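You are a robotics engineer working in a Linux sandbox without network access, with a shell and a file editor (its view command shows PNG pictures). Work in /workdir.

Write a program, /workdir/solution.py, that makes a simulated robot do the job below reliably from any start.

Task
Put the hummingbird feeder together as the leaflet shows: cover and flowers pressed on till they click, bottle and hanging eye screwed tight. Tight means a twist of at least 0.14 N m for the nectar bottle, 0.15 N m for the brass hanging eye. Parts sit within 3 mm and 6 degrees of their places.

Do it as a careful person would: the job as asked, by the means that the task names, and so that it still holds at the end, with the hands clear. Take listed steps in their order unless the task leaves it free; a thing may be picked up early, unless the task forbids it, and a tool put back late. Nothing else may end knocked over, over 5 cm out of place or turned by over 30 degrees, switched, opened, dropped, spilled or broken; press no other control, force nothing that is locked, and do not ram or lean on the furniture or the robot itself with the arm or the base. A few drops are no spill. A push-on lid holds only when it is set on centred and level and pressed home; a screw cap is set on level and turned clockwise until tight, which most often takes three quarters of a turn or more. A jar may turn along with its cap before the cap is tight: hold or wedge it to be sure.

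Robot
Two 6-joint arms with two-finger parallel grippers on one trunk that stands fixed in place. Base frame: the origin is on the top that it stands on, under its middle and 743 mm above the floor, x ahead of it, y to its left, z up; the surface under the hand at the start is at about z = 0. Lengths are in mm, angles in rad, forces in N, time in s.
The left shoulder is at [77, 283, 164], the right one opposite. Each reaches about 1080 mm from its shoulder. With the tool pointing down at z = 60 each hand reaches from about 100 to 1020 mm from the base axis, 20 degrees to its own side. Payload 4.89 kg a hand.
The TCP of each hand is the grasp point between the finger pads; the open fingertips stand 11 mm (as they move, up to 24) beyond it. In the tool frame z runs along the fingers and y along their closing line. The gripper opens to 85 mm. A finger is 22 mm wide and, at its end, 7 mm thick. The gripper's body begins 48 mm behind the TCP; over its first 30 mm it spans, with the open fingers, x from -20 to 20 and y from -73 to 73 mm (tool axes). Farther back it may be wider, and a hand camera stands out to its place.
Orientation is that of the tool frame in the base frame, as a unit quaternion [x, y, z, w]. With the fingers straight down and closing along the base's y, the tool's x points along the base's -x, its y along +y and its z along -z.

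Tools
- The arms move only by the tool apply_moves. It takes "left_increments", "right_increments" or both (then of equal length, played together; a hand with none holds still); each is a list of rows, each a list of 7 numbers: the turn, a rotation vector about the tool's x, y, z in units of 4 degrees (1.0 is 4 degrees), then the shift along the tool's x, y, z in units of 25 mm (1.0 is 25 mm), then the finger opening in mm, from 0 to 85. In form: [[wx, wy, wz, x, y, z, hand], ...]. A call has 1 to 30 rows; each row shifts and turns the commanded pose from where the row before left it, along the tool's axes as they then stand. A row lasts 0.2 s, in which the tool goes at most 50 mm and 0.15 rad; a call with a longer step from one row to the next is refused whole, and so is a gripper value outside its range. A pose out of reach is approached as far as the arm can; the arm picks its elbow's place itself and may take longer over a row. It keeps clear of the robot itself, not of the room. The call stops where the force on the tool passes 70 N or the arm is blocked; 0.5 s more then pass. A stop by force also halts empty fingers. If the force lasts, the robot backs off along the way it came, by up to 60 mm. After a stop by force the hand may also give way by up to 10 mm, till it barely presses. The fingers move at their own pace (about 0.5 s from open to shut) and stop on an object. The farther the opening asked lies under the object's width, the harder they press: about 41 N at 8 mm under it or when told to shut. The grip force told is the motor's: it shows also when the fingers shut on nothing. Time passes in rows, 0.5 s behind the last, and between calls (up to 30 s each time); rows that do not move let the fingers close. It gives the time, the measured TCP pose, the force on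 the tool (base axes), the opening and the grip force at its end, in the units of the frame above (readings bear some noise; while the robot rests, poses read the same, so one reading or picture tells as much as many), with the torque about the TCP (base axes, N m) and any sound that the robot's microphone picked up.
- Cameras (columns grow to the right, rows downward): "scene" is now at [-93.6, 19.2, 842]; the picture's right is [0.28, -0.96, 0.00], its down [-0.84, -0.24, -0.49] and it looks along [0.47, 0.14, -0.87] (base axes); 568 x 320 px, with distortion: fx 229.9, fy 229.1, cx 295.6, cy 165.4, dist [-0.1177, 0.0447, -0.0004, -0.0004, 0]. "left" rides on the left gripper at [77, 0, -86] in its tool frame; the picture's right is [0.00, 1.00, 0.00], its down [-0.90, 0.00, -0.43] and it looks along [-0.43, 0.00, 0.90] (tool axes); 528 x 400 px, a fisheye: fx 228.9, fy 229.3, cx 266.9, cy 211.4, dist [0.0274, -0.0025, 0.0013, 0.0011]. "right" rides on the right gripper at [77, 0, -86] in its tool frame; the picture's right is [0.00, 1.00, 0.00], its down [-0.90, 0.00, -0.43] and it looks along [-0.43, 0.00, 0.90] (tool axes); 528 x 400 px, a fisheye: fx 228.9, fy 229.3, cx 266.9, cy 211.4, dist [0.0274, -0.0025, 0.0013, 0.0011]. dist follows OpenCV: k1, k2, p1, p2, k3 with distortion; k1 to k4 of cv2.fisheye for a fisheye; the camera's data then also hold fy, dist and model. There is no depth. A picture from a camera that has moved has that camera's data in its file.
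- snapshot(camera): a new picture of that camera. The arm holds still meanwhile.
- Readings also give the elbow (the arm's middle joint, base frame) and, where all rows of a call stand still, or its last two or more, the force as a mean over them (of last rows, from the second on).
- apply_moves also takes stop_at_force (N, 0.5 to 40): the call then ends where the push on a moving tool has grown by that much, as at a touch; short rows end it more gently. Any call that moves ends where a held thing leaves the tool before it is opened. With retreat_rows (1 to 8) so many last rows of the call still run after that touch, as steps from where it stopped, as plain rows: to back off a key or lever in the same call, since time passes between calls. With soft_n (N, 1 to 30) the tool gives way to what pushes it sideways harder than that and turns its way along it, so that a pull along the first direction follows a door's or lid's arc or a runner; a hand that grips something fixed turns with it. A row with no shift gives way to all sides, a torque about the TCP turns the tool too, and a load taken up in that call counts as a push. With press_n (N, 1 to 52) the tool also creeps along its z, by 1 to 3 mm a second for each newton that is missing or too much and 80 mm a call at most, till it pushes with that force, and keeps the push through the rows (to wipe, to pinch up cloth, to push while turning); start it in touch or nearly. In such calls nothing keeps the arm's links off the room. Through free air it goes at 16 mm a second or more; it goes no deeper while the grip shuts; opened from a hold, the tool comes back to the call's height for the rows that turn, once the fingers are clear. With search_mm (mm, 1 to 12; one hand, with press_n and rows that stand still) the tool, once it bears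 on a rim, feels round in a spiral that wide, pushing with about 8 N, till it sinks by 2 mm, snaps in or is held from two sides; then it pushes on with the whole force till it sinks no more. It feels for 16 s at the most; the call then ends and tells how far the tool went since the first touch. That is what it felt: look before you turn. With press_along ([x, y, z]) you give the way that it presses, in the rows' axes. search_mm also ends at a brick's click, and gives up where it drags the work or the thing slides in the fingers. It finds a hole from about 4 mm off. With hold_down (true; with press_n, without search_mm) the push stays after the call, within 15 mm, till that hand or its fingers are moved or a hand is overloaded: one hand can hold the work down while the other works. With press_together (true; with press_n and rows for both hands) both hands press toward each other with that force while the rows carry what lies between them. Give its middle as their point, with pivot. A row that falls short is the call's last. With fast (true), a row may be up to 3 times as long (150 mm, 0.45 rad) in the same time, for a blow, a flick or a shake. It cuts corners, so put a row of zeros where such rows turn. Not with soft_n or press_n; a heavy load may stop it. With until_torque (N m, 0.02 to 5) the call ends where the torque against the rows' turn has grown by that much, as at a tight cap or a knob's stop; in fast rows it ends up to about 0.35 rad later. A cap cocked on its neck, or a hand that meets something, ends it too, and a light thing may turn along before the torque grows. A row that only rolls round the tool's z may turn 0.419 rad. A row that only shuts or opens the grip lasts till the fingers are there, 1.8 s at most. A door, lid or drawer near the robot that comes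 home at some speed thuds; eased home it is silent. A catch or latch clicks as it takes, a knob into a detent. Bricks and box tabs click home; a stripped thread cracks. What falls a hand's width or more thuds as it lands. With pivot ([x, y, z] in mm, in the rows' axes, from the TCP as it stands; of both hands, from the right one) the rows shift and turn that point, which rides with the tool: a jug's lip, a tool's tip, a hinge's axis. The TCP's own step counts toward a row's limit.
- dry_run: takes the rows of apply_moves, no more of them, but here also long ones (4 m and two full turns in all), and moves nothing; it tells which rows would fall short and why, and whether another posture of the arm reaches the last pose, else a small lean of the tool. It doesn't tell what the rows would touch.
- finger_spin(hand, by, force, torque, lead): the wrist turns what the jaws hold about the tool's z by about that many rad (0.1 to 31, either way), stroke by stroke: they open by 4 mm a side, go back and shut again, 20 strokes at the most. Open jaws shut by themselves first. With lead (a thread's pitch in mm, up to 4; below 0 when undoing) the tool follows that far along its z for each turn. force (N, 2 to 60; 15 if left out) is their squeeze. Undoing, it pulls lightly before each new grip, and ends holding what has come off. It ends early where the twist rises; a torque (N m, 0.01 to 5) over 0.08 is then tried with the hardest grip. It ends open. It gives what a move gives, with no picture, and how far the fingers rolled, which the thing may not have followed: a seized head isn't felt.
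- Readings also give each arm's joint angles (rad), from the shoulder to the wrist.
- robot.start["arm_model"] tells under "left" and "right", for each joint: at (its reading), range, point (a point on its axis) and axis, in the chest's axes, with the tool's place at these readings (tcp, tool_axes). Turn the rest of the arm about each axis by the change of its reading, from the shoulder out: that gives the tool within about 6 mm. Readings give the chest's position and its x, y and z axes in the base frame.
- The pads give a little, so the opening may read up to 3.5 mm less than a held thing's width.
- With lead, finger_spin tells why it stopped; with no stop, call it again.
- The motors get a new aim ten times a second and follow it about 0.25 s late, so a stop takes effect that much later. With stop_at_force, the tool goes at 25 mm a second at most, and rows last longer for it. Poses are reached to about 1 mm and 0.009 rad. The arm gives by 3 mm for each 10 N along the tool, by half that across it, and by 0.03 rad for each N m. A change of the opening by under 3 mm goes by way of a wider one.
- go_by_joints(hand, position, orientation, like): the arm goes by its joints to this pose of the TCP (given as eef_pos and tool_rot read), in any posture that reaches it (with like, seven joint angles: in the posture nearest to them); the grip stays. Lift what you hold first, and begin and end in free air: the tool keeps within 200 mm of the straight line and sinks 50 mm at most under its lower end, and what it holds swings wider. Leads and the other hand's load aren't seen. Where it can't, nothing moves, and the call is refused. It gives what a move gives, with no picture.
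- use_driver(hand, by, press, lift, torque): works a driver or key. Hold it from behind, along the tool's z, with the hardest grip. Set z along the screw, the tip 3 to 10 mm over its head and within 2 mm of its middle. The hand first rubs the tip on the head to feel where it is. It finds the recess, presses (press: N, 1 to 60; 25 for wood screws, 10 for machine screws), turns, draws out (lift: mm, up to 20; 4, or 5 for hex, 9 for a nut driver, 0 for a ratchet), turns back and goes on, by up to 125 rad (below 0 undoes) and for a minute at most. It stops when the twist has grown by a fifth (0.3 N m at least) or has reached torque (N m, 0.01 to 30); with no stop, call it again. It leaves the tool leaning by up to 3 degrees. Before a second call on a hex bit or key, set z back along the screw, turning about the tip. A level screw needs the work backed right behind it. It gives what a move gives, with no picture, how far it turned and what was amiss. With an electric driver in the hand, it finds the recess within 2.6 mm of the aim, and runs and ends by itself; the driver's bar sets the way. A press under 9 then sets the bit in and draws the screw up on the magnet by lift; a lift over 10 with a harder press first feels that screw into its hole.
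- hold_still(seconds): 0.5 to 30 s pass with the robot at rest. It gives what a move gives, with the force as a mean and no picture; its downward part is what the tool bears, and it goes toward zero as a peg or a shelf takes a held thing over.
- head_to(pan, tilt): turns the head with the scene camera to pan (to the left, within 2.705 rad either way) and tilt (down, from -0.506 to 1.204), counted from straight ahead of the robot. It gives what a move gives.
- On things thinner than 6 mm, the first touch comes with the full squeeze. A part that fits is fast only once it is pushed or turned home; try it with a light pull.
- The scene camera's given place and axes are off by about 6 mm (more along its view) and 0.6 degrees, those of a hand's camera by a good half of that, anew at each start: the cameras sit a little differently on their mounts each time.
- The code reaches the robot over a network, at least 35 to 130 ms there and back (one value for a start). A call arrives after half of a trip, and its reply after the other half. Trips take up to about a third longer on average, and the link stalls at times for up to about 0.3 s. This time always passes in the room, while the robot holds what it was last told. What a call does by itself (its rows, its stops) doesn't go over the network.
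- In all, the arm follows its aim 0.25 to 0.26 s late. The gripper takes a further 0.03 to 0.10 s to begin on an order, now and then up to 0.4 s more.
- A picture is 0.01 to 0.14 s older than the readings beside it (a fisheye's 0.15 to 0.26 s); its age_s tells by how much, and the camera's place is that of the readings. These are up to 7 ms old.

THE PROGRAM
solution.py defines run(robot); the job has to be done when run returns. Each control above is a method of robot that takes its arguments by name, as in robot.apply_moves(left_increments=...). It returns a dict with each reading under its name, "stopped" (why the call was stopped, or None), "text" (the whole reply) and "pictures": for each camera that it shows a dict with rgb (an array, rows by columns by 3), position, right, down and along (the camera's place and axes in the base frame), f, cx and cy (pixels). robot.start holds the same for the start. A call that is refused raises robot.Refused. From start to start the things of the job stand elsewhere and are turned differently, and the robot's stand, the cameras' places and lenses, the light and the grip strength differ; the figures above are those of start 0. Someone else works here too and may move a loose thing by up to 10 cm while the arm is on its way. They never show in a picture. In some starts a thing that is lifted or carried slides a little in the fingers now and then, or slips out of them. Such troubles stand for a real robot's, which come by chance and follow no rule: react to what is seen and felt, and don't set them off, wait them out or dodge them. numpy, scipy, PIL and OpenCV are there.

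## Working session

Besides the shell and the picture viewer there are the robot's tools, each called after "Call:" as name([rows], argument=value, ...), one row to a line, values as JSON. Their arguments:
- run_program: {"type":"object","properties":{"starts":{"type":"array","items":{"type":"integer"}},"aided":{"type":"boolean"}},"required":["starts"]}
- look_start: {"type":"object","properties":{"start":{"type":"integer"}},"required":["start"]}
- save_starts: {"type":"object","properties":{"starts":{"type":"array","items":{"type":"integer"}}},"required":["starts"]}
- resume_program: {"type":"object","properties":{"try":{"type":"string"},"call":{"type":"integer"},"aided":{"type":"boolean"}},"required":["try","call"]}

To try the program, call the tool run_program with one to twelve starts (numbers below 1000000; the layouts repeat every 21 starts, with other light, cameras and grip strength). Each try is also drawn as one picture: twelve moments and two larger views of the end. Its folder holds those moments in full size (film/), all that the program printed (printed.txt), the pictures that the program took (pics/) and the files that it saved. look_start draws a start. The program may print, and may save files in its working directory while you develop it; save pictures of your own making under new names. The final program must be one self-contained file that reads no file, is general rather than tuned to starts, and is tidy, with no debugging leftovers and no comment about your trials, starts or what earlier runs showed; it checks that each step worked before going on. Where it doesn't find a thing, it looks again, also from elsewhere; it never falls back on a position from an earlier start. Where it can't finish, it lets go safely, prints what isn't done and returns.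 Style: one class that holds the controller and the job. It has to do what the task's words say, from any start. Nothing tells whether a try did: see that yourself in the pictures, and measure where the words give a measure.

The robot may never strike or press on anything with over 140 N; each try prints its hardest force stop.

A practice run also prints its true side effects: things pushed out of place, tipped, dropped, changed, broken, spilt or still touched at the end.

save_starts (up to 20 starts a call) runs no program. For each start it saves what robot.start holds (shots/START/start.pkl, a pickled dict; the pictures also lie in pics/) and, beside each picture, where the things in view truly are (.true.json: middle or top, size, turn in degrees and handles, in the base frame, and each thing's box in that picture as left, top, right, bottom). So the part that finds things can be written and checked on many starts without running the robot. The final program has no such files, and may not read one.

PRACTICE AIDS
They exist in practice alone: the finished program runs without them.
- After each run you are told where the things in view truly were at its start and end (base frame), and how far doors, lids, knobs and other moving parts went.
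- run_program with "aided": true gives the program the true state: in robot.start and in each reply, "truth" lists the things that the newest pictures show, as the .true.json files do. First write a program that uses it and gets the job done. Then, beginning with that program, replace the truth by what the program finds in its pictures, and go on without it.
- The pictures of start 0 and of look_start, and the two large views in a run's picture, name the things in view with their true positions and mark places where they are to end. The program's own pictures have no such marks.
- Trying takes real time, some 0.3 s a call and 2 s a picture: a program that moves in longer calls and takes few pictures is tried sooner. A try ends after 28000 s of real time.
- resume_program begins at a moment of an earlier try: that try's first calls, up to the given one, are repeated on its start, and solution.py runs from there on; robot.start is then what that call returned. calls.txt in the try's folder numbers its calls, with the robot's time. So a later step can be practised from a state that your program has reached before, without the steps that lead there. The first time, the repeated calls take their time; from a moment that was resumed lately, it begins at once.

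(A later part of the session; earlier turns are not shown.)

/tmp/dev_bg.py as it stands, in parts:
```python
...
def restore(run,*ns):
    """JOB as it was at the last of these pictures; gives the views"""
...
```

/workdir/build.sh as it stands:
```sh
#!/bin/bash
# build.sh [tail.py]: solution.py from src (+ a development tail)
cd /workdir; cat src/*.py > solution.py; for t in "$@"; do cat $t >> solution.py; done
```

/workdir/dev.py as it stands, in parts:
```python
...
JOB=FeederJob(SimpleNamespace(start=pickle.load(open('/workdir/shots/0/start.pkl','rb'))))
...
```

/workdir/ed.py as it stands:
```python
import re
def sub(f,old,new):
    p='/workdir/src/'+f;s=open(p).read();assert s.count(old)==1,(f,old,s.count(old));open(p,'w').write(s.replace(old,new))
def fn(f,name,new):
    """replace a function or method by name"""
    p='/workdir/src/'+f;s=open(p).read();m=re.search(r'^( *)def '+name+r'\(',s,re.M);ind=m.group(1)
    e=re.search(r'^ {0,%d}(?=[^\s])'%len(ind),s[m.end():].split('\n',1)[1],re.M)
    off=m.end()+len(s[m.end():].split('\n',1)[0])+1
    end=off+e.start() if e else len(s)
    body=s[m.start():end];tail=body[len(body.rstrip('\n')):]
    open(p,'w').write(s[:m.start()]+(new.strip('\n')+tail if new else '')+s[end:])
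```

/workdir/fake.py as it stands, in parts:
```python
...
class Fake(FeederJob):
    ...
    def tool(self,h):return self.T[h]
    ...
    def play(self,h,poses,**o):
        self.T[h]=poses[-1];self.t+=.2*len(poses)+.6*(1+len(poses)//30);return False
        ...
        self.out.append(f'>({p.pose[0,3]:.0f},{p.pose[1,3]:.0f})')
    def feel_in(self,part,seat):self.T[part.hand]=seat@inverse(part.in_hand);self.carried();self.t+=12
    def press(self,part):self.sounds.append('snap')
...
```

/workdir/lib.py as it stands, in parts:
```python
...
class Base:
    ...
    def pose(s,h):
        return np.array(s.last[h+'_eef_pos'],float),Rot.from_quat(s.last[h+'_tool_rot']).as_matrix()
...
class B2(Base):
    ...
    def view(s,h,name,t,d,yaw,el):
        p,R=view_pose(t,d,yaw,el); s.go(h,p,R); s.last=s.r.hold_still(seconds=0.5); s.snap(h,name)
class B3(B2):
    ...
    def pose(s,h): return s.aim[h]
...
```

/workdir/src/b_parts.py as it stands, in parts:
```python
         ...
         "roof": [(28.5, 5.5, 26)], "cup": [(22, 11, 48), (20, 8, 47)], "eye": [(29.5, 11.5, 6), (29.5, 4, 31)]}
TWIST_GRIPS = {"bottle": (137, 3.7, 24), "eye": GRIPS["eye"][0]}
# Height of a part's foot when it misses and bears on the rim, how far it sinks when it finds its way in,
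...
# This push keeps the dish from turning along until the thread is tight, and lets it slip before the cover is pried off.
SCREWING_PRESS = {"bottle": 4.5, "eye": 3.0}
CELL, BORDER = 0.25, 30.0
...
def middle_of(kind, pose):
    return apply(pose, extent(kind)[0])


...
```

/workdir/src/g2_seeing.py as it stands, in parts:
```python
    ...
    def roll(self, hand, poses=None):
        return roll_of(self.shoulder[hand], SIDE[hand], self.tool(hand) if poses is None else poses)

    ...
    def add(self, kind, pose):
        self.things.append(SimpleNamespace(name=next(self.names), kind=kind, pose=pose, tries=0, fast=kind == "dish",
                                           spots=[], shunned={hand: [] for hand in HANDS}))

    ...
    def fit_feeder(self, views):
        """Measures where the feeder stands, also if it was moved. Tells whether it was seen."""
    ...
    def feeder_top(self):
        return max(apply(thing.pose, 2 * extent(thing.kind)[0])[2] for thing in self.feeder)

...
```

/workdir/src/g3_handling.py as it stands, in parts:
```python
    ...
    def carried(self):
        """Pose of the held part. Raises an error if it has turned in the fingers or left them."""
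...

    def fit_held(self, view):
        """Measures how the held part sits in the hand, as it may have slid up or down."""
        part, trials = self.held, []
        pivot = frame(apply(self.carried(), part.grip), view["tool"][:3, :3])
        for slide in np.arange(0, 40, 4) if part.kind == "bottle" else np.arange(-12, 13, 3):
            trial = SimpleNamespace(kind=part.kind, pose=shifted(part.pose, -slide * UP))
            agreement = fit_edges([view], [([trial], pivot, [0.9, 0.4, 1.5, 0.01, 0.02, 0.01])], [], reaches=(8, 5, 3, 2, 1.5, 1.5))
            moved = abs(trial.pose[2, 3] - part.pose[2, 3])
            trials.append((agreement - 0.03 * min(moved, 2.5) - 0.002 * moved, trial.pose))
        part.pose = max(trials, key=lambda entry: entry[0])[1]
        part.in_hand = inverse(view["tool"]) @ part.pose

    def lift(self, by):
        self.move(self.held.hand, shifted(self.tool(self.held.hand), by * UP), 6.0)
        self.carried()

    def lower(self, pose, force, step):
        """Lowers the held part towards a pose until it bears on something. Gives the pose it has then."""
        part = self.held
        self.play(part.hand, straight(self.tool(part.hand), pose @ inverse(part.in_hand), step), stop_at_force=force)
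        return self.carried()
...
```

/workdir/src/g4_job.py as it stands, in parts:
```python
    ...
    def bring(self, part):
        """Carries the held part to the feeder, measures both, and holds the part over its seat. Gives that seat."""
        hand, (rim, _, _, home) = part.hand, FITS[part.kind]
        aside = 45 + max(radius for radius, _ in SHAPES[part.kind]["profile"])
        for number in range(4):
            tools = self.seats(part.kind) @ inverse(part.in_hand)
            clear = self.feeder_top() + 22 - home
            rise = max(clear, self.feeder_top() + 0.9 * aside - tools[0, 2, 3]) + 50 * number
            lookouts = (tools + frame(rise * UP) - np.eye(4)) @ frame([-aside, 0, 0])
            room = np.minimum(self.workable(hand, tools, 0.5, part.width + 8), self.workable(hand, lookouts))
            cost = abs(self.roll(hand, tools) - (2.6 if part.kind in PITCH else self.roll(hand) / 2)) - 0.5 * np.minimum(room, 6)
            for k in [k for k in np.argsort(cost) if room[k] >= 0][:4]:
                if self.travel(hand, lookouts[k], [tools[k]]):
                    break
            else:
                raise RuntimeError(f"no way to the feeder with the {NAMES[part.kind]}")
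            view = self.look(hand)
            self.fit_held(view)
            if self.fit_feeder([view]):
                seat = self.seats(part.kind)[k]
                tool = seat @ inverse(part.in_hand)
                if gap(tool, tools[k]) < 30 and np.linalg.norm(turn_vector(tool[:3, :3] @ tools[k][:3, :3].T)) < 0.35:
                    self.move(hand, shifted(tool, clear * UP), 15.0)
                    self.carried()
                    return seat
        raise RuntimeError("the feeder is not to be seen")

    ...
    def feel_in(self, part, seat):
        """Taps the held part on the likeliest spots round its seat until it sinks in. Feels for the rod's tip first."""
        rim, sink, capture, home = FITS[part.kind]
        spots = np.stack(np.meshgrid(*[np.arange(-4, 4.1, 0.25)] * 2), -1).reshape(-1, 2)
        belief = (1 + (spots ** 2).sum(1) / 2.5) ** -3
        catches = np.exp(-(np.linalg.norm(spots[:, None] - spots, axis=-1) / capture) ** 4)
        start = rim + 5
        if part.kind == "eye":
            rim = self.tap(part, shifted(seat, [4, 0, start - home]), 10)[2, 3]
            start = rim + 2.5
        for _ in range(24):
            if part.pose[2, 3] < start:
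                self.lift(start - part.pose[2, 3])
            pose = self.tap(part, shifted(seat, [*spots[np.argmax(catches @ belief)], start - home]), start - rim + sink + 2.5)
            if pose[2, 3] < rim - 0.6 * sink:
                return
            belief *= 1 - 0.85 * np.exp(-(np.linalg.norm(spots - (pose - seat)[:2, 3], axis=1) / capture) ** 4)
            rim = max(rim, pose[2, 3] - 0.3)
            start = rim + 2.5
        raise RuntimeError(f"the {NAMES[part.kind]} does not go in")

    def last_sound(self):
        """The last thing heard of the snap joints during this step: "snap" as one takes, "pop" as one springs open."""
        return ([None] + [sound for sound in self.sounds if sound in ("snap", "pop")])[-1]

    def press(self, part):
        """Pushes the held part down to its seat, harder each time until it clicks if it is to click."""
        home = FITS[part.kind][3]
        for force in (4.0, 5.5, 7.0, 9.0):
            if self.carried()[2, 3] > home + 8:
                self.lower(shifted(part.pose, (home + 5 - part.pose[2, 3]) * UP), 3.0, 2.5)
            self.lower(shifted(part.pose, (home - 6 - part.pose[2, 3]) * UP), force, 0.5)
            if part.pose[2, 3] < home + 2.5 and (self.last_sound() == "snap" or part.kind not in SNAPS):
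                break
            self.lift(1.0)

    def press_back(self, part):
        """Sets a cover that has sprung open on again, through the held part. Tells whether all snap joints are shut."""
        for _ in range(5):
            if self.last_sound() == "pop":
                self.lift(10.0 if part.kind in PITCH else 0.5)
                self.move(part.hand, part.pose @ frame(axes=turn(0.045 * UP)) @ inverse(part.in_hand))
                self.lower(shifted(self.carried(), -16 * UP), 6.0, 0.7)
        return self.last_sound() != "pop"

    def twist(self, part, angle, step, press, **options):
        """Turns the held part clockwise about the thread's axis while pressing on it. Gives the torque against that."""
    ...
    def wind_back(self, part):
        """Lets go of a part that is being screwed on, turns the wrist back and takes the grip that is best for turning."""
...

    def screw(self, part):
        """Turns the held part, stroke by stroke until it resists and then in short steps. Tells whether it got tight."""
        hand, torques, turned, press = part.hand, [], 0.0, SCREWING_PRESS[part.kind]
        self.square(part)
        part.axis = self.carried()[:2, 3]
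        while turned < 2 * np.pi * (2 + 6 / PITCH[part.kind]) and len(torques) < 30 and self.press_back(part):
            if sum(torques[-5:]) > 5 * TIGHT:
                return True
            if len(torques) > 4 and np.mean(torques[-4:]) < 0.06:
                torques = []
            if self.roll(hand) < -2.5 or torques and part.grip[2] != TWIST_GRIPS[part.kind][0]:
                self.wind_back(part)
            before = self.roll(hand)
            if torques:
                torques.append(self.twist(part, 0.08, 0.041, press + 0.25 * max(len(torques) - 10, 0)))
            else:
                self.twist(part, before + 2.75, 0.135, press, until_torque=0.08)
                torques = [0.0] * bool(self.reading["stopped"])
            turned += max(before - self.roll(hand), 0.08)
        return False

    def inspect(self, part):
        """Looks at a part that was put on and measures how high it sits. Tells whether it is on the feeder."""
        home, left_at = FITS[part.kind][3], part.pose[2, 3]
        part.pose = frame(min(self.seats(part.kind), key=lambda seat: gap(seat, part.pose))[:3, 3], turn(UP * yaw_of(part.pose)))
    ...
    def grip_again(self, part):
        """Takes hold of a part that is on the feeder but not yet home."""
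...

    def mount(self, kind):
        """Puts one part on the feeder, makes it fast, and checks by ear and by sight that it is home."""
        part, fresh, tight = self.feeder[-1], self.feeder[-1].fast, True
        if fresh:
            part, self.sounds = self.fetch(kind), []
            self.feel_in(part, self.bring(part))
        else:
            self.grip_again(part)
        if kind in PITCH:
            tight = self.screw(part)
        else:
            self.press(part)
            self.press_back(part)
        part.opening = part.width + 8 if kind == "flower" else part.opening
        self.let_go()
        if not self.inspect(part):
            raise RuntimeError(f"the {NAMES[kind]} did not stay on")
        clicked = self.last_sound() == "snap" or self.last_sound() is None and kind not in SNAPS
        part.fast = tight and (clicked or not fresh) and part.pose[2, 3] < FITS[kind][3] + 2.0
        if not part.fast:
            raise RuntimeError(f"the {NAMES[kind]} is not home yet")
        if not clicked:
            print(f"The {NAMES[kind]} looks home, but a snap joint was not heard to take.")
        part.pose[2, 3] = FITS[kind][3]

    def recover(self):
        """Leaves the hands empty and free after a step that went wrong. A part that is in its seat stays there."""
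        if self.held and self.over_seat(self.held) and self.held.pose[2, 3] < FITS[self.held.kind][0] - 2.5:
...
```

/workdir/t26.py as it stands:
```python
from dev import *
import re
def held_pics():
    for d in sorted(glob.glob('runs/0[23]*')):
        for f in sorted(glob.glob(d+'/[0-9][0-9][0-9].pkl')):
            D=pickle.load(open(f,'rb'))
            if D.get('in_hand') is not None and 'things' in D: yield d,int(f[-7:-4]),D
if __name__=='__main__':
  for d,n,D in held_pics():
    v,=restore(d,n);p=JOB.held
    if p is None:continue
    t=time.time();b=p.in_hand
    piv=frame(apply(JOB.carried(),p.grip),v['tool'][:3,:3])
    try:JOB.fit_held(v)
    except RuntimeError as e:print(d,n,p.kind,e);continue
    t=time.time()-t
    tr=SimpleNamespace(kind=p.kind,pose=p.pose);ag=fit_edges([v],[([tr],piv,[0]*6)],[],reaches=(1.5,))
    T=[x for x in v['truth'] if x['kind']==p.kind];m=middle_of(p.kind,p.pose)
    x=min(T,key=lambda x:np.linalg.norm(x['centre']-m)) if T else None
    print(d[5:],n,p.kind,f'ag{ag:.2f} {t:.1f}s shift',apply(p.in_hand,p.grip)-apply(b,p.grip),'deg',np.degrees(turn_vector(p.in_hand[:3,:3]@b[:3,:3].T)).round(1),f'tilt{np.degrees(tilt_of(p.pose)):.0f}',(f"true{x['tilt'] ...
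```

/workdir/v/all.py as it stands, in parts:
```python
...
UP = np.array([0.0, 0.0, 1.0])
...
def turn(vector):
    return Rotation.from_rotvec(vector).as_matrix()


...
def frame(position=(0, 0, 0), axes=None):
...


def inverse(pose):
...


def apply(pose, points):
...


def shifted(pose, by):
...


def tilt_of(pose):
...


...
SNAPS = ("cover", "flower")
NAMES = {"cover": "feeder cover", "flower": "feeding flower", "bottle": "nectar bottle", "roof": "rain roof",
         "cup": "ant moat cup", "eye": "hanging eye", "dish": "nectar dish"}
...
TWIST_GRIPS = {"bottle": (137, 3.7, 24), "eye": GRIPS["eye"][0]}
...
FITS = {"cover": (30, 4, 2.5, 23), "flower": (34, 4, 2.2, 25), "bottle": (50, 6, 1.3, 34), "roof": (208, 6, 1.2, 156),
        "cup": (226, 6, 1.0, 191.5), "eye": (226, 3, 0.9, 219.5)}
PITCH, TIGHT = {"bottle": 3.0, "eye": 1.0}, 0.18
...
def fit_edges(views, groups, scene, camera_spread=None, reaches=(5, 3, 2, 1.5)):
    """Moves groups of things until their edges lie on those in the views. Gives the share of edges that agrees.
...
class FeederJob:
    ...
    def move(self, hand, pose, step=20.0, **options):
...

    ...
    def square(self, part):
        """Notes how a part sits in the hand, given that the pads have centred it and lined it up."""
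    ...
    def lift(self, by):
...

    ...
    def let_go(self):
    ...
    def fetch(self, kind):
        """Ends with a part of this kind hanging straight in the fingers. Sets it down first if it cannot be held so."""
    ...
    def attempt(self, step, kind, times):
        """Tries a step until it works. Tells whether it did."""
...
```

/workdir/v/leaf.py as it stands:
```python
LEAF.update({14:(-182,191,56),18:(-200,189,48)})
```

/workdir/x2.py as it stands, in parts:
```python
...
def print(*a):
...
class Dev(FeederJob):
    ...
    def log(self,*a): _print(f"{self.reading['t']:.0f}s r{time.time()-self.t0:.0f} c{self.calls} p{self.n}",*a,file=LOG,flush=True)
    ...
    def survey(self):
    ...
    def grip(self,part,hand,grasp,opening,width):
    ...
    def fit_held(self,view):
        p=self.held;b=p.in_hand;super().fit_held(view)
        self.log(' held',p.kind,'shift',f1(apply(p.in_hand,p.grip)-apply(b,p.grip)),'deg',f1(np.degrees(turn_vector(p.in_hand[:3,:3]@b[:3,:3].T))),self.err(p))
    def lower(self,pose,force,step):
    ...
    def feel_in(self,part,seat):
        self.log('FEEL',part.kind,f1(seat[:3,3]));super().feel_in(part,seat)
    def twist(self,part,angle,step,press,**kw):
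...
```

```bash
cd /workdir
cat > /tmp/p.py <<'E'
exec(open('/workdir/ed.py').read())
sub('b_parts.py','''SCREWING_PRESS = {"bottle": 4.5, "eye": 3.0}''','''TIGHTENING_PRESS = {"bottle": 4.0, "eye": 3.0}''')
sub('b_parts.py','''TWIST_GRIPS =''','''TWIST_GRIPS =''')
fn('g3_handling.py','fit_held','''
    def fit_held(self, view):
        """Measures how the held part sits in the hand, as it may have slid or swung. Tells whether it was made out."""
        part = self.held
        pivot = frame(apply(self.carried(), part.grip), view["tool"][:3, :3])

        def fit_from(slide, swing):
            start = shifted(pivot @ frame(axes=turn([0, swing, 0])) @ inverse(pivot) @ part.pose, -slide * UP)
            trial, spread = SimpleNamespace(kind=part.kind, pose=start), [0.9, 0.4, 1.5, 0.01, 0.06 if swing else 0.02, 0.01]
            agreement = fit_edges([view], [([trial], shifted(pivot, -slide * UP), spread)], [], reaches=(8, 5, 3, 2, 1.5, 1.5))
            moved = abs(trial.pose[2, 3] - part.pose[2, 3])
            return agreement - 0.03 * min(moved, 2.5) - 0.002 * moved - 0.05 * bool(swing), trial.pose

        trials = [fit_from(slide, 0) for slide in (np.arange(0, 40, 4) if part.kind == "bottle" else np.arange(-12, 13, 3))]
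        if max(merit for merit, _ in trials) < 0.42:
            trials += [fit_from(slide, swing) for slide in (-6, 0, 4, 9) for swing in np.arange(-7.5, 8) * 0.12]
        merit, part.pose = max(trials, key=lambda entry: entry[0])
        part.in_hand = inverse(view["tool"]) @ part.pose
        return merit > 0.3
''')
E
python3 /tmp/p.py
cat > t28.py <<'E'
from t26 import *
import collections
seen=collections.Counter();rng=np.random.default_rng(0);R=collections.defaultdict(list)
for d,n,D in held_pics():
    v,=restore(d,n);p=JOB.held
    if p is None:continue
    seen[d,p.kind]+=1
    if seen[d,p.kind]>2 :continue
    b=p.in_hand;ok=JOB.fit_held(v);ref=p.in_hand
    if '030' in d and p.kind=='roof':print(ok,np.degrees(tilt_of(p.pose)),middle_of('roof',p.pose))
    if not ok:print('NOT OK',d,n,p.kind)
    for a in (-.5,-.25,-.12,.12,.25,.5):
        piv=frame(apply(ref,p.grip));p.in_hand=frame([0,0,-rng.uniform(0,4)])@piv@frame(axes=turn([0,a,0]))@inverse(piv)@ref
        ok=JOB.fit_held(v);e=np.degrees(np.arccos(np.clip(p.in_hand[:3,2]@ref[:3,2],-1,1)))
        R[p.kind,abs(a)].append((e,np.linalg.norm((p.in_hand-ref)[:3,3]),ok))
for k in sorted(R):
    r=np.array(R[k]);print(k,len(r),'deg',np.percentile(r[:,0],[50,80,100]).round(1),'foot',np.percentile(r[:,1],[50,80,100]).round(1),'ok',r[:,2].mean().round(2))
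E
export OMP_NUM_THREADS=1; time python3 t28.py
```

```text
True 26.019712834248697 [249.35 145.03 320.83]
('bottle', 0.12) 12 deg [5.3 6.3 6.9] foot [13.5 16.3 19.8] ok 1.0
('bottle', 0.25) 12 deg [0.7 0.9 1.2] foot [1.  1.6 2.6] ok 1.0
('bottle', 0.5) 12 deg [0.6 0.9 1.2] foot [1.1 1.7 2.6] ok 1.0
('cover', 0.12) 18 deg [0.7 1.2 6.2] foot [0.4 0.6 4.3] ok 1.0
('cover', 0.25) 18 deg [0.2 0.3 0.5] foot [0.1 0.3 0.5] ok 1.0
('cover', 0.5) 18 deg [0.2 0.3 0.5] foot [0.1 0.3 0.7] ok 1.0
('cup', 0.12) 16 deg [2.8 5.2 6.9] foot [1.4 3.6 4.6] ok 1.0
('cup', 0.25) 16 deg [ 0.8  1.  14. ] foot [0.6 1.4 6.7] ok 1.0
('cup', 0.5) 16 deg [ 0.7  1.1 28. ] foot [ 0.6  1.1 10.9] ok 1.0
('eye', 0.12) 8 deg [6.9 7.1 7.2] foot [ 5.8  6.8 12.1] ok 1.0
('eye', 0.25) 8 deg [14.2 14.3 14.4] foot [7.2 7.5 8.4] ok 1.0
('eye', 0.5) 8 deg [28.6 28.7 28.7] foot [14.7 15.7 15.9] ok 1.0
('flower', 0.12) 28 deg [ 6.8  6.9 23.6] foot [2.6 3.4 5.9] ok 1.0
('flower', 0.25) 28 deg [14.3 14.4 37.3] foot [ 4.1  6.1 10.2] ok 1.0
('flower', 0.5) 28 deg [23.  28.6 29.1] foot [ 6.3  8.2 10.5] ok 1.0
('roof', 0.12) 12 deg [0.8 1.2 5. ] foot [0.2 0.4 3.7] ok 1.0
('roof', 0.25) 12 deg [0.1 0.2 0.3] foot [0.1 0.1 0.1] ok 1.0
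('roof', 0.5) 12 deg [0.1 0.2 0.3] foot [0.1 0.1 0.2] ok 1.0
real	5m35.022s
user	5m29.935s
sys	0m0.766s
```

```bash
cd /workdir && cat > /tmp/p.py <<'E'
exec(open('/workdir/ed.py').read())
fn('g3_handling.py','fit_held','''
    def fit_held(self, view):
        """Measures how the held part sits in the hand, as it may have slid or swung. Tells whether it was made out."""
        part = self.held
        pivot = frame(apply(self.carried(), part.grip), view["tool"][:3, :3])

        def fit_from(slide, swing):
            start = shifted(pivot @ frame(axes=turn([0, swing, 0])) @ inverse(pivot) @ part.pose, -slide * UP)
            trial, spread = SimpleNamespace(kind=part.kind, pose=start), [0.9, 0.4, 1.5, 0.01, 0.05 if swing else 0.02, 0.01]
            agreement = fit_edges([view], [([trial], shifted(pivot, -slide * UP), spread)], [], reaches=(8, 5, 3, 2, 1.5, 1.5))
            moved = abs(trial.pose[2, 3] - part.pose[2, 3])
            return agreement - 0.03 * min(moved, 2.5) - 0.002 * moved - 0.07 * bool(swing) - 0.1 * abs(swing), slide, trial.pose

        trials = [fit_from(slide, 0) for slide in (np.arange(0, 40, 4) if part.kind == "bottle" else np.arange(-12, 13, 3))]
        merit, slide, _ = max(trials, key=lambda trial: trial[0])
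        slides = () if part.kind == "flower" else (slide,) if merit > 0.42 else (slide, -6, 0, 4, 9)
        trials += [fit_from(slide, swing) for slide in slides for swing in np.arange(-6.5, 7) * 0.13]
        merit, _, part.pose = max(trials, key=lambda trial: trial[0])
        part.in_hand = inverse(view["tool"]) @ part.pose
        return merit > 0.3
''')
E
python3 /tmp/p.py
cat > t28.py <<'E'
from t26 import *
import collections
seen=collections.Counter();rng=np.random.default_rng(0);R=collections.defaultdict(list)
for d,n,D in held_pics():
    v,=restore(d,n);p=JOB.held
    if p is None or p.kind=='flower':continue
    seen[d,p.kind]+=1
    if seen[d,p.kind]>4 :continue
    b=p.in_hand;ok=JOB.fit_held(v);ref=p.in_hand
    T=[x for x in v['truth'] if x['kind']==p.kind]
    if not ok or T and abs(T[0]['tilt']-np.degrees(tilt_of(p.pose)))>1.6:print('BAD',ok,d,n,p.kind,T[0]['tilt'],np.degrees(tilt_of(p.pose)))
    if seen[d,p.kind]>1:continue
    for a in (-.3,-.12,.06,.12,.3):
        piv=frame(apply(ref,p.grip));p.in_hand=frame([0,0,-rng.uniform(0,4)])@piv@frame(axes=turn([0,a,0]))@inverse(piv)@ref
        ok=JOB.fit_held(v);e=np.degrees(np.arccos(np.clip(p.in_hand[:3,2]@ref[:3,2],-1,1)))
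        R[p.kind,abs(a)].append((e,np.linalg.norm((p.in_hand-ref)[:3,3]),ok))
for k in sorted(R):
    r=np.array(R[k]);print(k,len(r),'deg',np.percentile(r[:,0],[50,80,100]).round(1),'foot',np.percentile(r[:,1],[50,80,100]).round(1),'ok',r[:,2].mean().round(2))
E
export OMP_NUM_THREADS=1; time python3 t28.py
```

```text
('bottle', 0.06) 5 deg [2.5 2.8 2.9] foot [7.2 7.5 8. ] ok 1.0
('bottle', 0.12) 10 deg [0.7 5.1 7.3] foot [ 1.2 13.  19.3] ok 1.0
('bottle', 0.3) 10 deg [0.5 0.5 0.7] foot [0.9 1.1 1.3] ok 1.0
('cover', 0.06) 8 deg [0.3 0.3 0.4] foot [0.2 0.2 0.3] ok 1.0
('cover', 0.12) 16 deg [0.5 0.7 3.4] foot [0.3 0.3 1.7] ok 1.0
('cover', 0.3) 16 deg [0.2 0.3 0.6] foot [0.1 0.3 0.6] ok 1.0
('cup', 0.06) 5 deg [1.1 1.5 3. ] foot [1.1 1.4 2. ] ok 1.0
('cup', 0.12) 10 deg [0.4 0.8 1.5] foot [0.6 1.2 1.4] ok 1.0
('cup', 0.3) 10 deg [0.4 1.1 2.7] foot [0.6 1.3 1.8] ok 1.0
('eye', 0.06) 3 deg [3.4 3.5 3.5] foot [1.8 3.  3.8] ok 1.0
('eye', 0.12) 6 deg [6.8 6.9 9.8] foot [6.2 7.4 8.1] ok 1.0
('eye', 0.3) 6 deg [ 2.5 17.2 17.3] foot [ 1.7  7.7 11. ] ok 1.0
('roof', 0.06) 5 deg [0.2 0.4 0.4] foot [0.1 0.2 0.2] ok 1.0
('roof', 0.12) 10 deg [0.3 0.4 0.8] foot [0.1 0.2 0.3] ok 1.0
('roof', 0.3) 10 deg [0.1 0.3 0.4] foot [0.1 0.1 0.4] ok 1.0
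real	3m3.544s
user	2m57.229s
sys	0m0.794s
```

```bash
cd /workdir && cat > /tmp/p.py <<'E'
exec(open('/workdir/ed.py').read())
sub('g4_job.py','''            self.fit_held(view)
            if self.fit_feeder([view]):''','''            if not self.fit_held(view) or np.pi - tilt_of(part.in_hand) > (0.12 if part.kind in PITCH else 0.5):
                raise RuntimeError(f"the {NAMES[part.kind]} has turned in the fingers")
            if self.fit_feeder([view]):''')
sub('g4_job.py','''        """Taps the held part on the likeliest spots round its seat until it sinks in. Feels for the rod's tip first."""''','''        """Taps the held part on the likeliest spots round its seat. Tells whether it sank in, and else lifts it clear."""''')
sub('g4_job.py','''        for _ in range(24):''','''        for _ in range(12):''')
sub('g4_job.py','''            if pose[2, 3] < rim - 0.6 * sink:
                return
''','''            if pose[2, 3] < rim - 0.6 * sink:
                return True
''')
sub('g4_job.py','''        raise RuntimeError(f"the {NAMES[part.kind]} does not go in")

''','''        self.lift(self.feeder_top() + 22 - part.pose[2, 3])
        return False

''')
fn('g4_job.py','last_sound','''
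    def clicked(self, part):
        return "snap" in self.sounds[part.heard:]

    def sprung(self):
        """Whether the cover was heard to spring open and not to take again."""
        pops = self.sounds.count("pop")
        return pops > 0 and self.sounds.count("snap") - pops < sum(thing.kind in SNAPS for thing in self.feeder)
''')
fn('g4_job.py','press','''
    def press(self, part):
        """Lowers the held part to its seat. Pushes harder each time until it clicks, if it is to click."""
        home = FITS[part.kind][3]
        for force in (4.0, 5.5, 7.0, 9.0) if part.kind in SNAPS else (2.5,):
            if self.carried()[2, 3] > home + 8:
                self.lower(shifted(part.pose, (home + 5 - part.pose[2, 3]) * UP), 2.5, 2.0)
            self.lower(shifted(part.pose, (home - 6 - part.pose[2, 3]) * UP), force, 0.5)
            if part.kind not in SNAPS or self.clicked(part) and part.pose[2, 3] < home + 2.5:
                return
            self.lift(1.0)
''')
fn('g4_job.py','press_back','''
    def press_back(self, part):
        """Lifts a cover that has sprung open by the part screwed to it, and presses it on again. Tells whether it is on."""
        for _ in range(5):
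            if self.sprung():
                self.lift(10.0)
                self.move(part.hand, part.pose @ frame(axes=turn(0.045 * UP)) @ inverse(part.in_hand))
                self.lower(shifted(self.carried(), -16 * UP), 4.0, 0.7)
        return not self.sprung()
''')
fn('g4_job.py','screw','''
    def screw(self, part):
        """Turns the held part, stroke by stroke until it resists and then in short steps. Tells whether it got tight."""
        hand, torques, turned = part.hand, [], 0.0
        self.square(part)
        part.axis = self.carried()[:2, 3]
        while turned < 2 * np.pi * (2 + 6 / PITCH[part.kind]) and len(torques) < 24:
            if self.roll(hand) < -2.5 or torques and part.grip[2] != TWIST_GRIPS[part.kind][0]:
                self.wind_back(part)
            before = self.roll(hand)
            if torques:
                torques.append(self.twist(part, 0.08, 0.041, TIGHTENING_PRESS[part.kind] + 0.2 * max(len(torques) - 12, 0)))
            else:
                self.twist(part, before + 2.75, 0.135, 2.5, until_torque=0.08)
                torques = [0.0] * bool(self.reading["stopped"])
            turned += max(before - self.roll(hand), 0.08)
            if torques and not self.press_back(part):
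                return False
            if sum(torques[-5:]) > 5 * TIGHT:
                return True
            if len(torques) > 4 and np.mean(torques[-4:]) < 0.06:
                torques = []
        return False
''')
fn('g4_job.py','mount','''
    def mount(self, kind):
        """Puts one part on the feeder, makes it fast, and checks by ear and by sight that it is home."""
        part, fresh = self.feeder[-1], self.feeder[-1].fast
        if fresh:
            part = self.fetch(kind)
            part.heard = len(self.sounds)
            if not any(self.feel_in(part, self.bring(part)) for _ in range(3)):
                raise RuntimeError(f"the {NAMES[kind]} does not go in")
        else:
            self.grip_again(part)
        if kind in PITCH:
            taken = self.screw(part)
        else:
            self.press(part)
            taken = kind not in SNAPS or self.clicked(part)
        part.opening = part.width + 8 if kind == "flower" else part.opening
        self.let_go()
        if not self.inspect(part):
            raise RuntimeError(f"the {NAMES[kind]} did not stay on")
        part.fast = (taken or kind in SNAPS and not fresh) and part.pose[2, 3] < FITS[kind][3] + 2.0
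        if not part.fast:
            raise RuntimeError(f"the {NAMES[kind]} is not home yet")
        if not taken:
            print(f"The {NAMES[kind]} looks home, but was not heard to click.")
        part.pose[2, 3] = FITS[kind][3]
''')
sub('g2_seeing.py','''                                           spots=[], shunned''','''                                           heard=0, spots=[], shunned''')
E
python3 /tmp/p.py; grep -n "last_sound\|SCREWING" src/*.py fake.py x2.py
sed -i 's/def feel_in(self,part,seat):self.T\[part.hand\]=seat@inverse(part.in_hand);self.carried();self.t+=12/&;return True/' fake.py; grep -n "fit_held" fake.py
sed -i "s/self.log('FEEL',part.kind,f1(seat\[:3,3\]));super().feel_in(part,seat)/self.log('FEEL',part.kind,f1(seat[:3,3]));return super().feel_in(part,seat)/; s/p=self.held;b=p.in_hand;super().fit_held(view)/p=self.held;b=p.in_hand;r=super().fit_held(view)/; s/f1(np.degrees(turn_vector(p.in_hand\[:3,:3\]@b\[:3,:3\].T))),self.err(p))/f1(np.degrees(turn_vector(p.in_hand[:3,:3]@b[:3,:3].T))),self.err(p));return r/" x2.py; grep -n -A2 "def fit_held\|def feel_in" x2.py
```

```text
41:    def fit_held(self,v):pass
56:    def fit_held(self,view):
57-        p=self.held;b=p.in_hand;r=super().fit_held(view)
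58-        self.log(' held',p.kind,'shift',f1(apply(p.in_hand,p.grip)-apply(b,p.grip)),'deg',f1(np.degrees(turn_vector(p.in_hand[:3,:3]@b[:3,:3].T))),self.err(p));return r
--
62:    def feel_in(self,part,seat):
63-        self.log('FEEL',part.kind,f1(seat[:3,3]));return super().feel_in(part,seat)
64-    def twist(self,part,angle,step,press,**kw):
```

```bash
cd /workdir && sed -i 's/    def fit_held(self,v):pass/    def fit_held(self,v):return True/' fake.py && cat > x6.py <<'E'
class Dev(Dev):
    def tr(self,tag):
        r=self.robot.snapshot(camera='scene');T={x['name'].split()[-1]:x for x in r['truth']}
        self.log('X',tag,self.sounds[-1],[(k,x['yaw'],x['centre'][2],x['tilt']) for k,x in T.items() if k in('dish','cover','bottle')])
    def assemble(self):
        self.survey()
        for k in ('cover','bottle'):self.attempt(self.mount,k,2)
    def provoke(self,part):
        h=part.hand
        for k in range(5):
            if self.sprung():break
            t=self.tool(h);self.play(h,[shifted(t,[.5*j*(-1)**k,0,0]) for j in (0,0,0,0,0,0,0,0,1,2,3,3,2,1,0)],press_n=9.+3*k)
        self.tr(f'provoked {k}');self.lift(1.);self.lower(shifted(self.carried(),-6*UP),2.5,.5)
    def screw(self,part):
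        r=super().screw(part);h=part.hand
        if getattr(self,'done',0):return r
        self.done=1;self.tr('tight')
        for off in (0,0,4,8,15,30):
            self.provoke(part)
            if not self.sprung():break
            for up in (2,4,7,10,14,20,30) if off==0 else (good,good):
                self.lift(up)
                if off:self.move(h,part.pose@frame(axes=turn(np.radians(-off)*UP))@inverse(part.in_hand));off=-off
                self.tr(f'up{up} off{off}')
                self.lower(shifted(self.carried(),-(up+6)*UP),4.,.7)
                if not self.sprung():good=max(up,10);break
            self.tr('end')
            if self.sprung():break
        self.sounds.append('snap')
        return r
E
./build.sh && export OMP_NUM_THREADS=1 && timeout 300 python3 fake.py 47 26 | cut -c1-400; ./build.sh x2.py x6.py; python3 -c "import solution"; rm -f log.txt
```

```text
47 t709 cpu19 coR flR flR ~fl(406,-201) flR ~fl(461,-250) flR cuR23 >(267,377) eyR23 >(458,47) boR roL cuR ~ey(509,49) eyR
26 t710 cpu21 coR flR flR flR flR cuR23 >(267,377) eyR23 >(458,47) boR roL cuR eyR
```

Call:
run_program(starts=[47], aided=true)

```text
start 47: the program ran to its end; ended at 294 s after 131 calls; force stops 0; side effects: none; picture: runs/031_start47/film.png
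truly, at the start (base frame, mm): nectar dish middle [267.0, 157.0, 15.0], turned -70.0 degrees; copper rain roof middle [366.0, 587.0, 18.0], turned -82.0 degrees; ant moat cup middle [200.0, 427.0, 14.0], turned -177.0 degrees; feeder cover middle [363.0, 381.0, 14.0], turned 28.0 degrees; feeding flower middle [411.0, -116.0, 10.0], turned 7.0 degrees; feeding flower middle [187.0, -75.0, 10.0], turned -118.0 degrees; feeding flower middle [338.0, -182.0, 10.0], turned -173.0 degrees; feeding flower middle [226.0, -149.0, 10.0], turned -147.0 degrees; nectar bottle middle [330.0, -65.0, 102.0], turned -90.0 degrees; brass hanging eye middle [149.0, 345.0, 23.0], turned -86.0 degrees; drying block middle [305.0, -65.0, 10.0], turned -90.0 degrees
truly, at the end (base frame, mm): nectar dish middle [270.0, 159.0, 15.0], turned -118.0 degrees; copper rain roof middle [366.0, 587.0, 18.0], turned -82.0 degrees; ant moat cup middle [200.0, 427.0, 14.0], turned -177.0 degrees; feeder cover middle [269.0, 159.0, 38.0], turned -30.0 degrees; feeding flower middle [411.0, -116.0, 10.0], turned 7.0 degrees; feeding flower middle [187.0, -75.0, 10.0], turned -118.0 degrees; feeding flower middle [338.0, -182.0, 10.0], turned -173.0 degrees; feeding flower middle [226.0, -149.0, 10.0], turned -147.0 degrees; nectar bottle middle [269.0, 159.0, 131.0], turned 31.0 degrees; brass hanging eye middle [149.0, 345.0, 23.0], turned -86.0 degrees
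The feeder is put together.
```

```bash
cd /workdir; grep -v -E " (feeder|rec) " runs/031_start47/log.txt | cut -c1-160
```

```text
53s r69 c23 p10 SURVEY [] cov(362,378) roo(364,585) dis(268,156) blo(305,-68) lea(629,476 y-92) cup(196,425) bot(328,-66) flo(190,-78) flo(229,-153) flo(413,-11
98s r104 c34 p14 CAL right (-0.1 0.2 3.0) (0.6 4.4 0.8) err(0.3 1.1 -0.0) t0 dyaw0
123s r123 c44 p16 GRIP cover right w38.5 lean0 roll-0.0 (-0.6 0.0 15.4)
128s r131 c47 p17  held cover shift (0.7 0.2 0.7) deg (-0.1 -0.8 -0.0) err(0.4 0.1 -0.6) t0 dyaw0
131s r133 c48 p17 FEEL cover (268.0 158.5 23.0)
136s r138 c50 p17   low f4.0 (268.9 159.0 24.7) stop (0.1 -1.2 -1.0)
138s r141 c51 p17 HEARD ['snap']
138s r141 c51 p17   low f4.0 (269.3 158.3 22.4) stop (0.4 0.1 -2.3)
144s r149 c55 p18 INSPECT cover True 0.2 err(0.4 0.3 -0.4) t0 dyaw1 [('dish', -70.0), ('cover', 19.0)]
161s r175 c67 p20 GRIP bottle right w5.5 lean0 roll-0.1 (-0.7 0.0 8.7)
171s r193 c70 p21  held bottle shift (1.3 0.1 3.3) deg (0.1 -0.2 0.0) err(0.7 -0.1 -0.5) t1
173s r197 c71 p21 FEEL bottle (268.8 158.4 34.0)
180s r208 c75 p21   low f2.5 (268.5 156.9 42.1)  (0.3 -0.2 -0.8)
187s r224 c76 p21   tw 5.23 roll-1.53 T0.02 (269.8 157.6 38.3) (1.9 1.5 0.0) 
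190s r230 c77 p21   tw 1.22 roll-2.75 T0.01 (267.6 156.5 37.5) (-0.1 -0.8 0.6) 
200s r246 c83 p21   wb w23.9 roll2.75 (267.9 155.9 37.7) (1.5 -1.3 -0.7) T0.00
206s r261 c84 p21   tw 5.50 roll-1.28 T0.03 (269.6 156.8 36.2) (1.3 2.2 2.6) 
209s r269 c85 p21   tw 1.47 roll-2.75 T-0.01 (266.6 156.7 35.1) (-2.2 -1.2 2.0) 
218s r282 c90 p21   wb w23.0 roll2.76 (269.0 157.7 35.5) (-0.1 -0.2 0.3) T-0.02
225s r303 c91 p21   tw 5.51 roll0.19 T-0.10 (269.3 156.0 34.5) (-1.4 1.0 0.7) stop
226s r305 c92 p21   tw 0.08 roll0.12 T0.19 (268.9 156.0 34.4) (-1.6 -0.4 4.9) 
227s r308 c93 p21   tw 0.08 roll0.04 T0.18 (269.1 157.1 34.4) (-0.4 0.0 3.1) 
228s r310 c94 p21   tw 0.08 roll-0.04 T0.23 (268.7 157.3 34.3) (-0.2 -0.2 3.0) 
229s r313 c95 p21   tw 0.08 roll-0.12 T0.17 (268.7 155.9 34.1) (0.8 -1.1 3.2) 
230s r315 c96 p21   tw 0.08 roll-0.20 T0.22 (267.4 156.7 34.2) (0.4 0.0 3.3) 
230s r317 c96 p21 X tight snap [('dish', -118.0, 15.0, 0), ('cover', -29.0, 37.0, 0), ('bottle', 31.0, 130.0, 0)]
234s r325 c97 p21 HEARD ['pop']
234s r326 c97 p21 X provoked 1 pop [('dish', -118.0, 15.0, 0), ('cover', -30.0, 37.0, 0), ('bottle', 31.0, 130.0, 0)]
236s r332 c99 p21   low f2.5 (268.2 156.5 34.1) stop (1.3 0.2 0.6)
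237s r335 c100 p21 X up2 off0 pop [('dish', -118.0, 15.0, 0), ('cover', -30.0, 38.0, 0), ('bottle', 31.0, 131.0, 0)]
239s r339 c101 p21   low f4.0 (267.7 156.5 34.2) stop (0.0 -0.6 -0.2)
240s r342 c102 p21 X up4 off0 pop [('dish', -118.0, 15.0, 0), ('cover', -30.0, 40.0, 0), ('bottle', 31.0, 133.0, 0)]
242s r346 c103 p21   low f4.0 (267.9 156.7 34.1) stop (0.0 0.7 -0.4)
244s r350 c104 p21 X up7 off0 pop [('dish', -118.0, 15.0, 0), ('cover', -30.0, 43.0, 0), ('bottle', 31.0, 136.0, 0)]
247s r356 c105 p21   low f4.0 (267.1 156.8 34.1) stop (-1.4 1.2 -0.1)
248s r360 c106 p21 X up10 off0 pop [('dish', -118.0, 15.0, 0), ('cover', -30.0, 47.0, 0), ('bottle', 31.0, 141.0, 0)]
252s r369 c107 p21   low f4.0 (267.3 156.9 35.4) stop (0.6 0.5 -1.0)
254s r372 c108 p21 X up14 off0 pop [('dish', -118.0, 15.0, 0), ('cover', -30.0, 53.0, 0), ('bottle', 31.0, 146.0, 0)]
259s r380 c109 p21   low f4.0 (268.1 157.2 35.4) stop (-0.4 0.5 -2.1)
261s r384 c110 p21 X up20 off0 pop [('dish', -118.0, 15.0, 0), ('cover', -30.0, 59.0, 0), ('bottle', 31.0, 152.0, 0)]
269s r396 c112 p21   low f4.0 (268.1 156.8 35.4) stop (-0.7 0.3 -1.2)
271s r402 c113 p21 X up30 off0 pop [('dish', -118.0, 15.0, 0), ('cover', -30.0, 68.0, 0), ('bottle', 31.0, 162.0, 0)]
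282s r421 c115 p21   low f4.0 (267.0 157.1 35.5) stop (0.1 0.4 -1.8)
282s r423 c115 p21 X end pop [('dish', -118.0, 15.0, 0), ('cover', -30.0, 38.0, 0), ('bottle', 31.0, 131.0, 0)]
287s r431 c119 p22 INSPECT bottle True 1.1 err(1.4 1.2 0.1) t0 [('dish', -118.0), ('cover', -30.0)]
```

```bash
cd /workdir && cat > x6.py <<'E'
class Dev(Dev):
    def tr(self,tag):
        r=self.robot.snapshot(camera='scene');T={x['name'].split()[-1]:x for x in r['truth']}
        self.log('X',tag,self.sounds[-1],[(k,x['yaw'],x['centre'][2],x['tilt']) for k,x in T.items() if k in('dish','cover','bottle')])
    def assemble(self):
        self.survey()
        for k in ('cover','bottle'):self.attempt(self.mount,k,2)
    def provoke(self,part):
        h=part.hand
        for k in range(5):
            if self.sprung():break
            t=self.tool(h);self.play(h,[shifted(t,[.5*j*(-1)**k,0,0]) for j in (0,0,0,0,0,0,0,0,1,2,3,3,2,1,0)],press_n=9.+3*k)
        self.tr(f'provoked {k}');self.lift(1.);self.lower(shifted(self.carried(),-6*UP),2.5,.5)
    def screw(self,part):
        r=super().screw(part);h=part.hand
        if getattr(self,'done',0):return r
        self.done=1;self.tr('tight')
        for off in (0,5,10,25):
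            self.provoke(part)
            if not self.sprung():break
            for up,a in ((6,0),(12,0),(25,0)) if off==0 else ((good,-off),(good,off)):
                self.lift(up)
                if a:self.move(h,part.pose@frame(axes=turn(np.radians(a)*UP))@inverse(part.in_hand))
                self.tr(f'up{up} a{a}')
                self.lower(shifted(self.carried(),-(up+6)*UP),4.,.7)
                for f in (4,6,9,14):
                    if self.sprung():self.lower(shifted(self.carried(),-8*UP),f,.5)
                if not self.sprung():good=max(up,12);break
            self.tr('end')
            if self.sprung():break
        self.sounds.append('snap')
        return r
E
./build.sh x2.py x6.py; python3 -c "import solution"; rm -f log.txt
```

```text
(no output)
```

Call:
run_program(starts=[45], aided=true)

```text
start 45: the program ran to its end; ended at 316 s after 146 calls; force stops 0; side effects: none; picture: runs/032_start45/film.png
truly, at the start (base frame, mm): nectar dish middle [330.0, 32.0, 15.0], turned 3.0 degrees; copper rain roof middle [299.0, 527.0, 18.0], turned -56.0 degrees; ant moat cup middle [247.0, 348.0, 14.0], turned -88.0 degrees; feeder cover middle [136.0, 231.0, 14.0], turned -84.0 degrees; feeding flower middle [372.0, 163.0, 10.0], turned 178.0 degrees; feeding flower middle [176.0, 45.0, 10.0], turned 141.0 degrees; feeding flower middle [152.0, 106.0, 10.0], turned -40.0 degrees; feeding flower middle [148.0, -35.0, 10.0], turned -62.0 degrees; nectar bottle middle [221.0, -193.0, 96.0], turned 52.0 degrees; brass hanging eye middle [389.0, 242.0, 23.0], turned -149.0 degrees; leaflet middle [611.0, 308.0, 133.0], turned -97.0 degrees; drying block middle [308.0, -186.0, 10.0], turned -113.0 degrees
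truly, at the end (base frame, mm): nectar dish middle [333.0, 34.0, 15.0], turned -20.0 degrees; copper rain roof middle [299.0, 527.0, 18.0], turned -56.0 degrees; ant moat cup middle [247.0, 348.0, 14.0], turned -88.0 degrees; feeder cover middle [333.0, 34.0, 38.0], turned -110.0 degrees; feeding flower middle [372.0, 163.0, 10.0], turned 178.0 degrees; feeding flower middle [176.0, 45.0, 10.0], turned 141.0 degrees; feeding flower middle [152.0, 106.0, 10.0], turned -40.0 degrees; feeding flower middle [148.0, -35.0, 10.0], turned -62.0 degrees; nectar bottle middle [333.0, 34.0, 131.0], turned -136.0 degrees; brass hanging eye middle [389.0, 242.0, 23.0], turned -149.0 degrees
Trying again: the feeder cover slipped out of the fingers
Trying again: the nectar bottle slipped out of the fingers
The feeder is put together.
```

```bash
cd /workdir; grep -v -E " (feeder|rec) " runs/032_start45/log.txt | cut -c1-160 | sed -n '/GRIP bottle/,$p'
```

```text
165s r178 c75 p22 GRIP bottle right w5.6 lean0 roll-0.2 (-0.3 0.0 8.3)
Trying again: the nectar bottle slipped out of the fingers
189s r200 c86 p24 GRIP bottle right w5.7 lean0 roll-0.4 (-0.4 0.0 8.8)
199s r213 c90 p25  held bottle shift (2.0 0.2 0.8) deg (0.1 -0.5 0.0) err(-0.3 0.1 -0.5) t0
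202s r216 c91 p25 FEEL bottle (330.9 32.5 34.0)
208s r222 c93 p25   low f2.5 (331.2 32.7 41.3)  (-0.4 0.2 -1.7)
214s r232 c94 p25   tw 5.41 roll-1.29 T-0.04 (331.2 31.8 37.6) (0.8 -1.1 -0.2) 
217s r236 c95 p25   tw 1.46 roll-2.75 T0.04 (332.0 32.8 36.8) (1.2 0.4 -1.0) 
226s r242 c100 p25   wb w24.1 roll2.75 (332.5 32.0 36.4) (0.8 -2.7 0.9) T0.00
232s r251 c101 p25   tw 5.50 roll-1.28 T-0.01 (331.2 32.5 34.5) (-0.2 -0.9 2.8) 
235s r255 c102 p25   tw 1.47 roll-2.75 T0.02 (330.7 33.1 33.9) (0.3 -0.8 2.5) 
243s r261 c106 p25   wb w23.7 roll2.75 (331.9 33.0 34.5) (-0.4 -0.7 -0.4) T-0.01
247s r267 c107 p25   tw 5.50 roll0.62 T-0.14 (330.9 32.5 33.5) (-0.8 0.0 0.3) stop
248s r269 c108 p25   tw 0.08 roll0.55 T0.20 (331.5 33.0 33.5) (-1.0 0.1 4.4) 
249s r270 c109 p25   tw 0.08 roll0.48 T0.15 (332.0 32.5 33.4) (0.5 -1.6 2.5) 
250s r272 c110 p25   tw 0.08 roll0.39 T0.23 (331.0 32.5 33.1) (1.8 -0.5 5.6) 
251s r274 c111 p25   tw 0.08 roll0.32 T0.24 (330.7 32.5 33.1) (-0.5 -0.9 3.0) 
252s r275 c112 p25   tw 0.08 roll0.24 T0.25 (331.3 32.9 33.1) (0.6 -0.9 3.3) 
252s r276 c112 p25 X tight snap [('dish', -19.0, 15.0, 0), ('cover', -109.0, 37.0, 0), ('bottle', -135.0, 130.0, 0)]
256s r281 c113 p25 HEARD ['pop']
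256s r283 c113 p25 X provoked 1 pop [('dish', -20.0, 15.0, 0), ('cover', -110.0, 37.0, 0), ('bottle', -135.0, 130.0, 0)]
258s r285 c115 p25   low f2.5 (331.7 33.2 33.3) stop (0.1 -0.6 -0.3)
259s r288 c116 p25 X up6 a0 pop [('dish', -20.0, 15.0, 0), ('cover', -110.0, 42.0, 0), ('bottle', -136.0, 135.0, 0)]
262s r291 c117 p25   low f4.0 (331.1 32.2 33.3) stop (-0.2 0.0 0.2)
264s r293 c118 p25   low f4 (331.1 32.2 33.3) stop (-0.1 -0.4 0.5)
265s r294 c119 p25   low f6 (331.7 32.4 33.1) stop (-0.4 -0.4 0.4)
268s r297 c120 p25   low f9 (332.1 32.7 33.1) stop (-1.1 0.3 0.4)
271s r301 c121 p25   low f14 (332.1 32.8 33.0) stop (-0.3 0.1 1.2)
272s r303 c122 p25 X up12 a0 pop [('dish', -20.0, 15.0, 0), ('cover', -110.0, 49.0, 0), ('bottle', -136.0, 142.0, 0)]
277s r307 c123 p25   low f4.0 (331.2 32.2 34.4) stop (0.1 0.7 -1.4)
278s r309 c124 p25   low f4 (331.3 32.3 34.4) stop (-0.7 0.3 -2.5)
280s r311 c125 p25   low f6 (331.4 32.0 33.2) stop (0.1 0.2 -3.3)
282s r313 c126 p25   low f9 (331.4 32.1 34.3) stop (-0.6 -0.1 0.5)
285s r316 c127 p25   low f14 (331.3 32.1 34.2) stop (-0.4 0.8 1.1)
287s r319 c128 p25 X up25 a0 pop [('dish', -20.0, 15.0, 0), ('cover', -110.0, 61.0, 0), ('bottle', -136.0, 155.0, 0)]
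296s r328 c130 p25   low f4.0 (331.4 32.5 34.4) stop (0.0 0.6 -1.8)
297s r330 c131 p25   low f4 (331.3 32.1 34.4) stop (-0.1 0.2 -2.3)
299s r332 c132 p25   low f6 (331.4 32.1 33.3) stop (-0.3 -0.6 -2.8)
302s r334 c133 p25   low f9 (331.4 32.1 34.4) stop (-0.5 -0.3 1.1)
305s r337 c134 p25   low f14 (331.4 32.1 34.3) stop (-0.2 0.5 0.7)
305s r338 c134 p25 X end pop [('dish', -20.0, 15.0, 0), ('cover', -110.0, 38.0, 0), ('bottle', -136.0, 131.0, 0)]
310s r344 c138 p26 INSPECT bottle True 0.9 err(1.0 0.8 -0.1) t0 [('dish', -20.0), ('cover', -110.0)]
```

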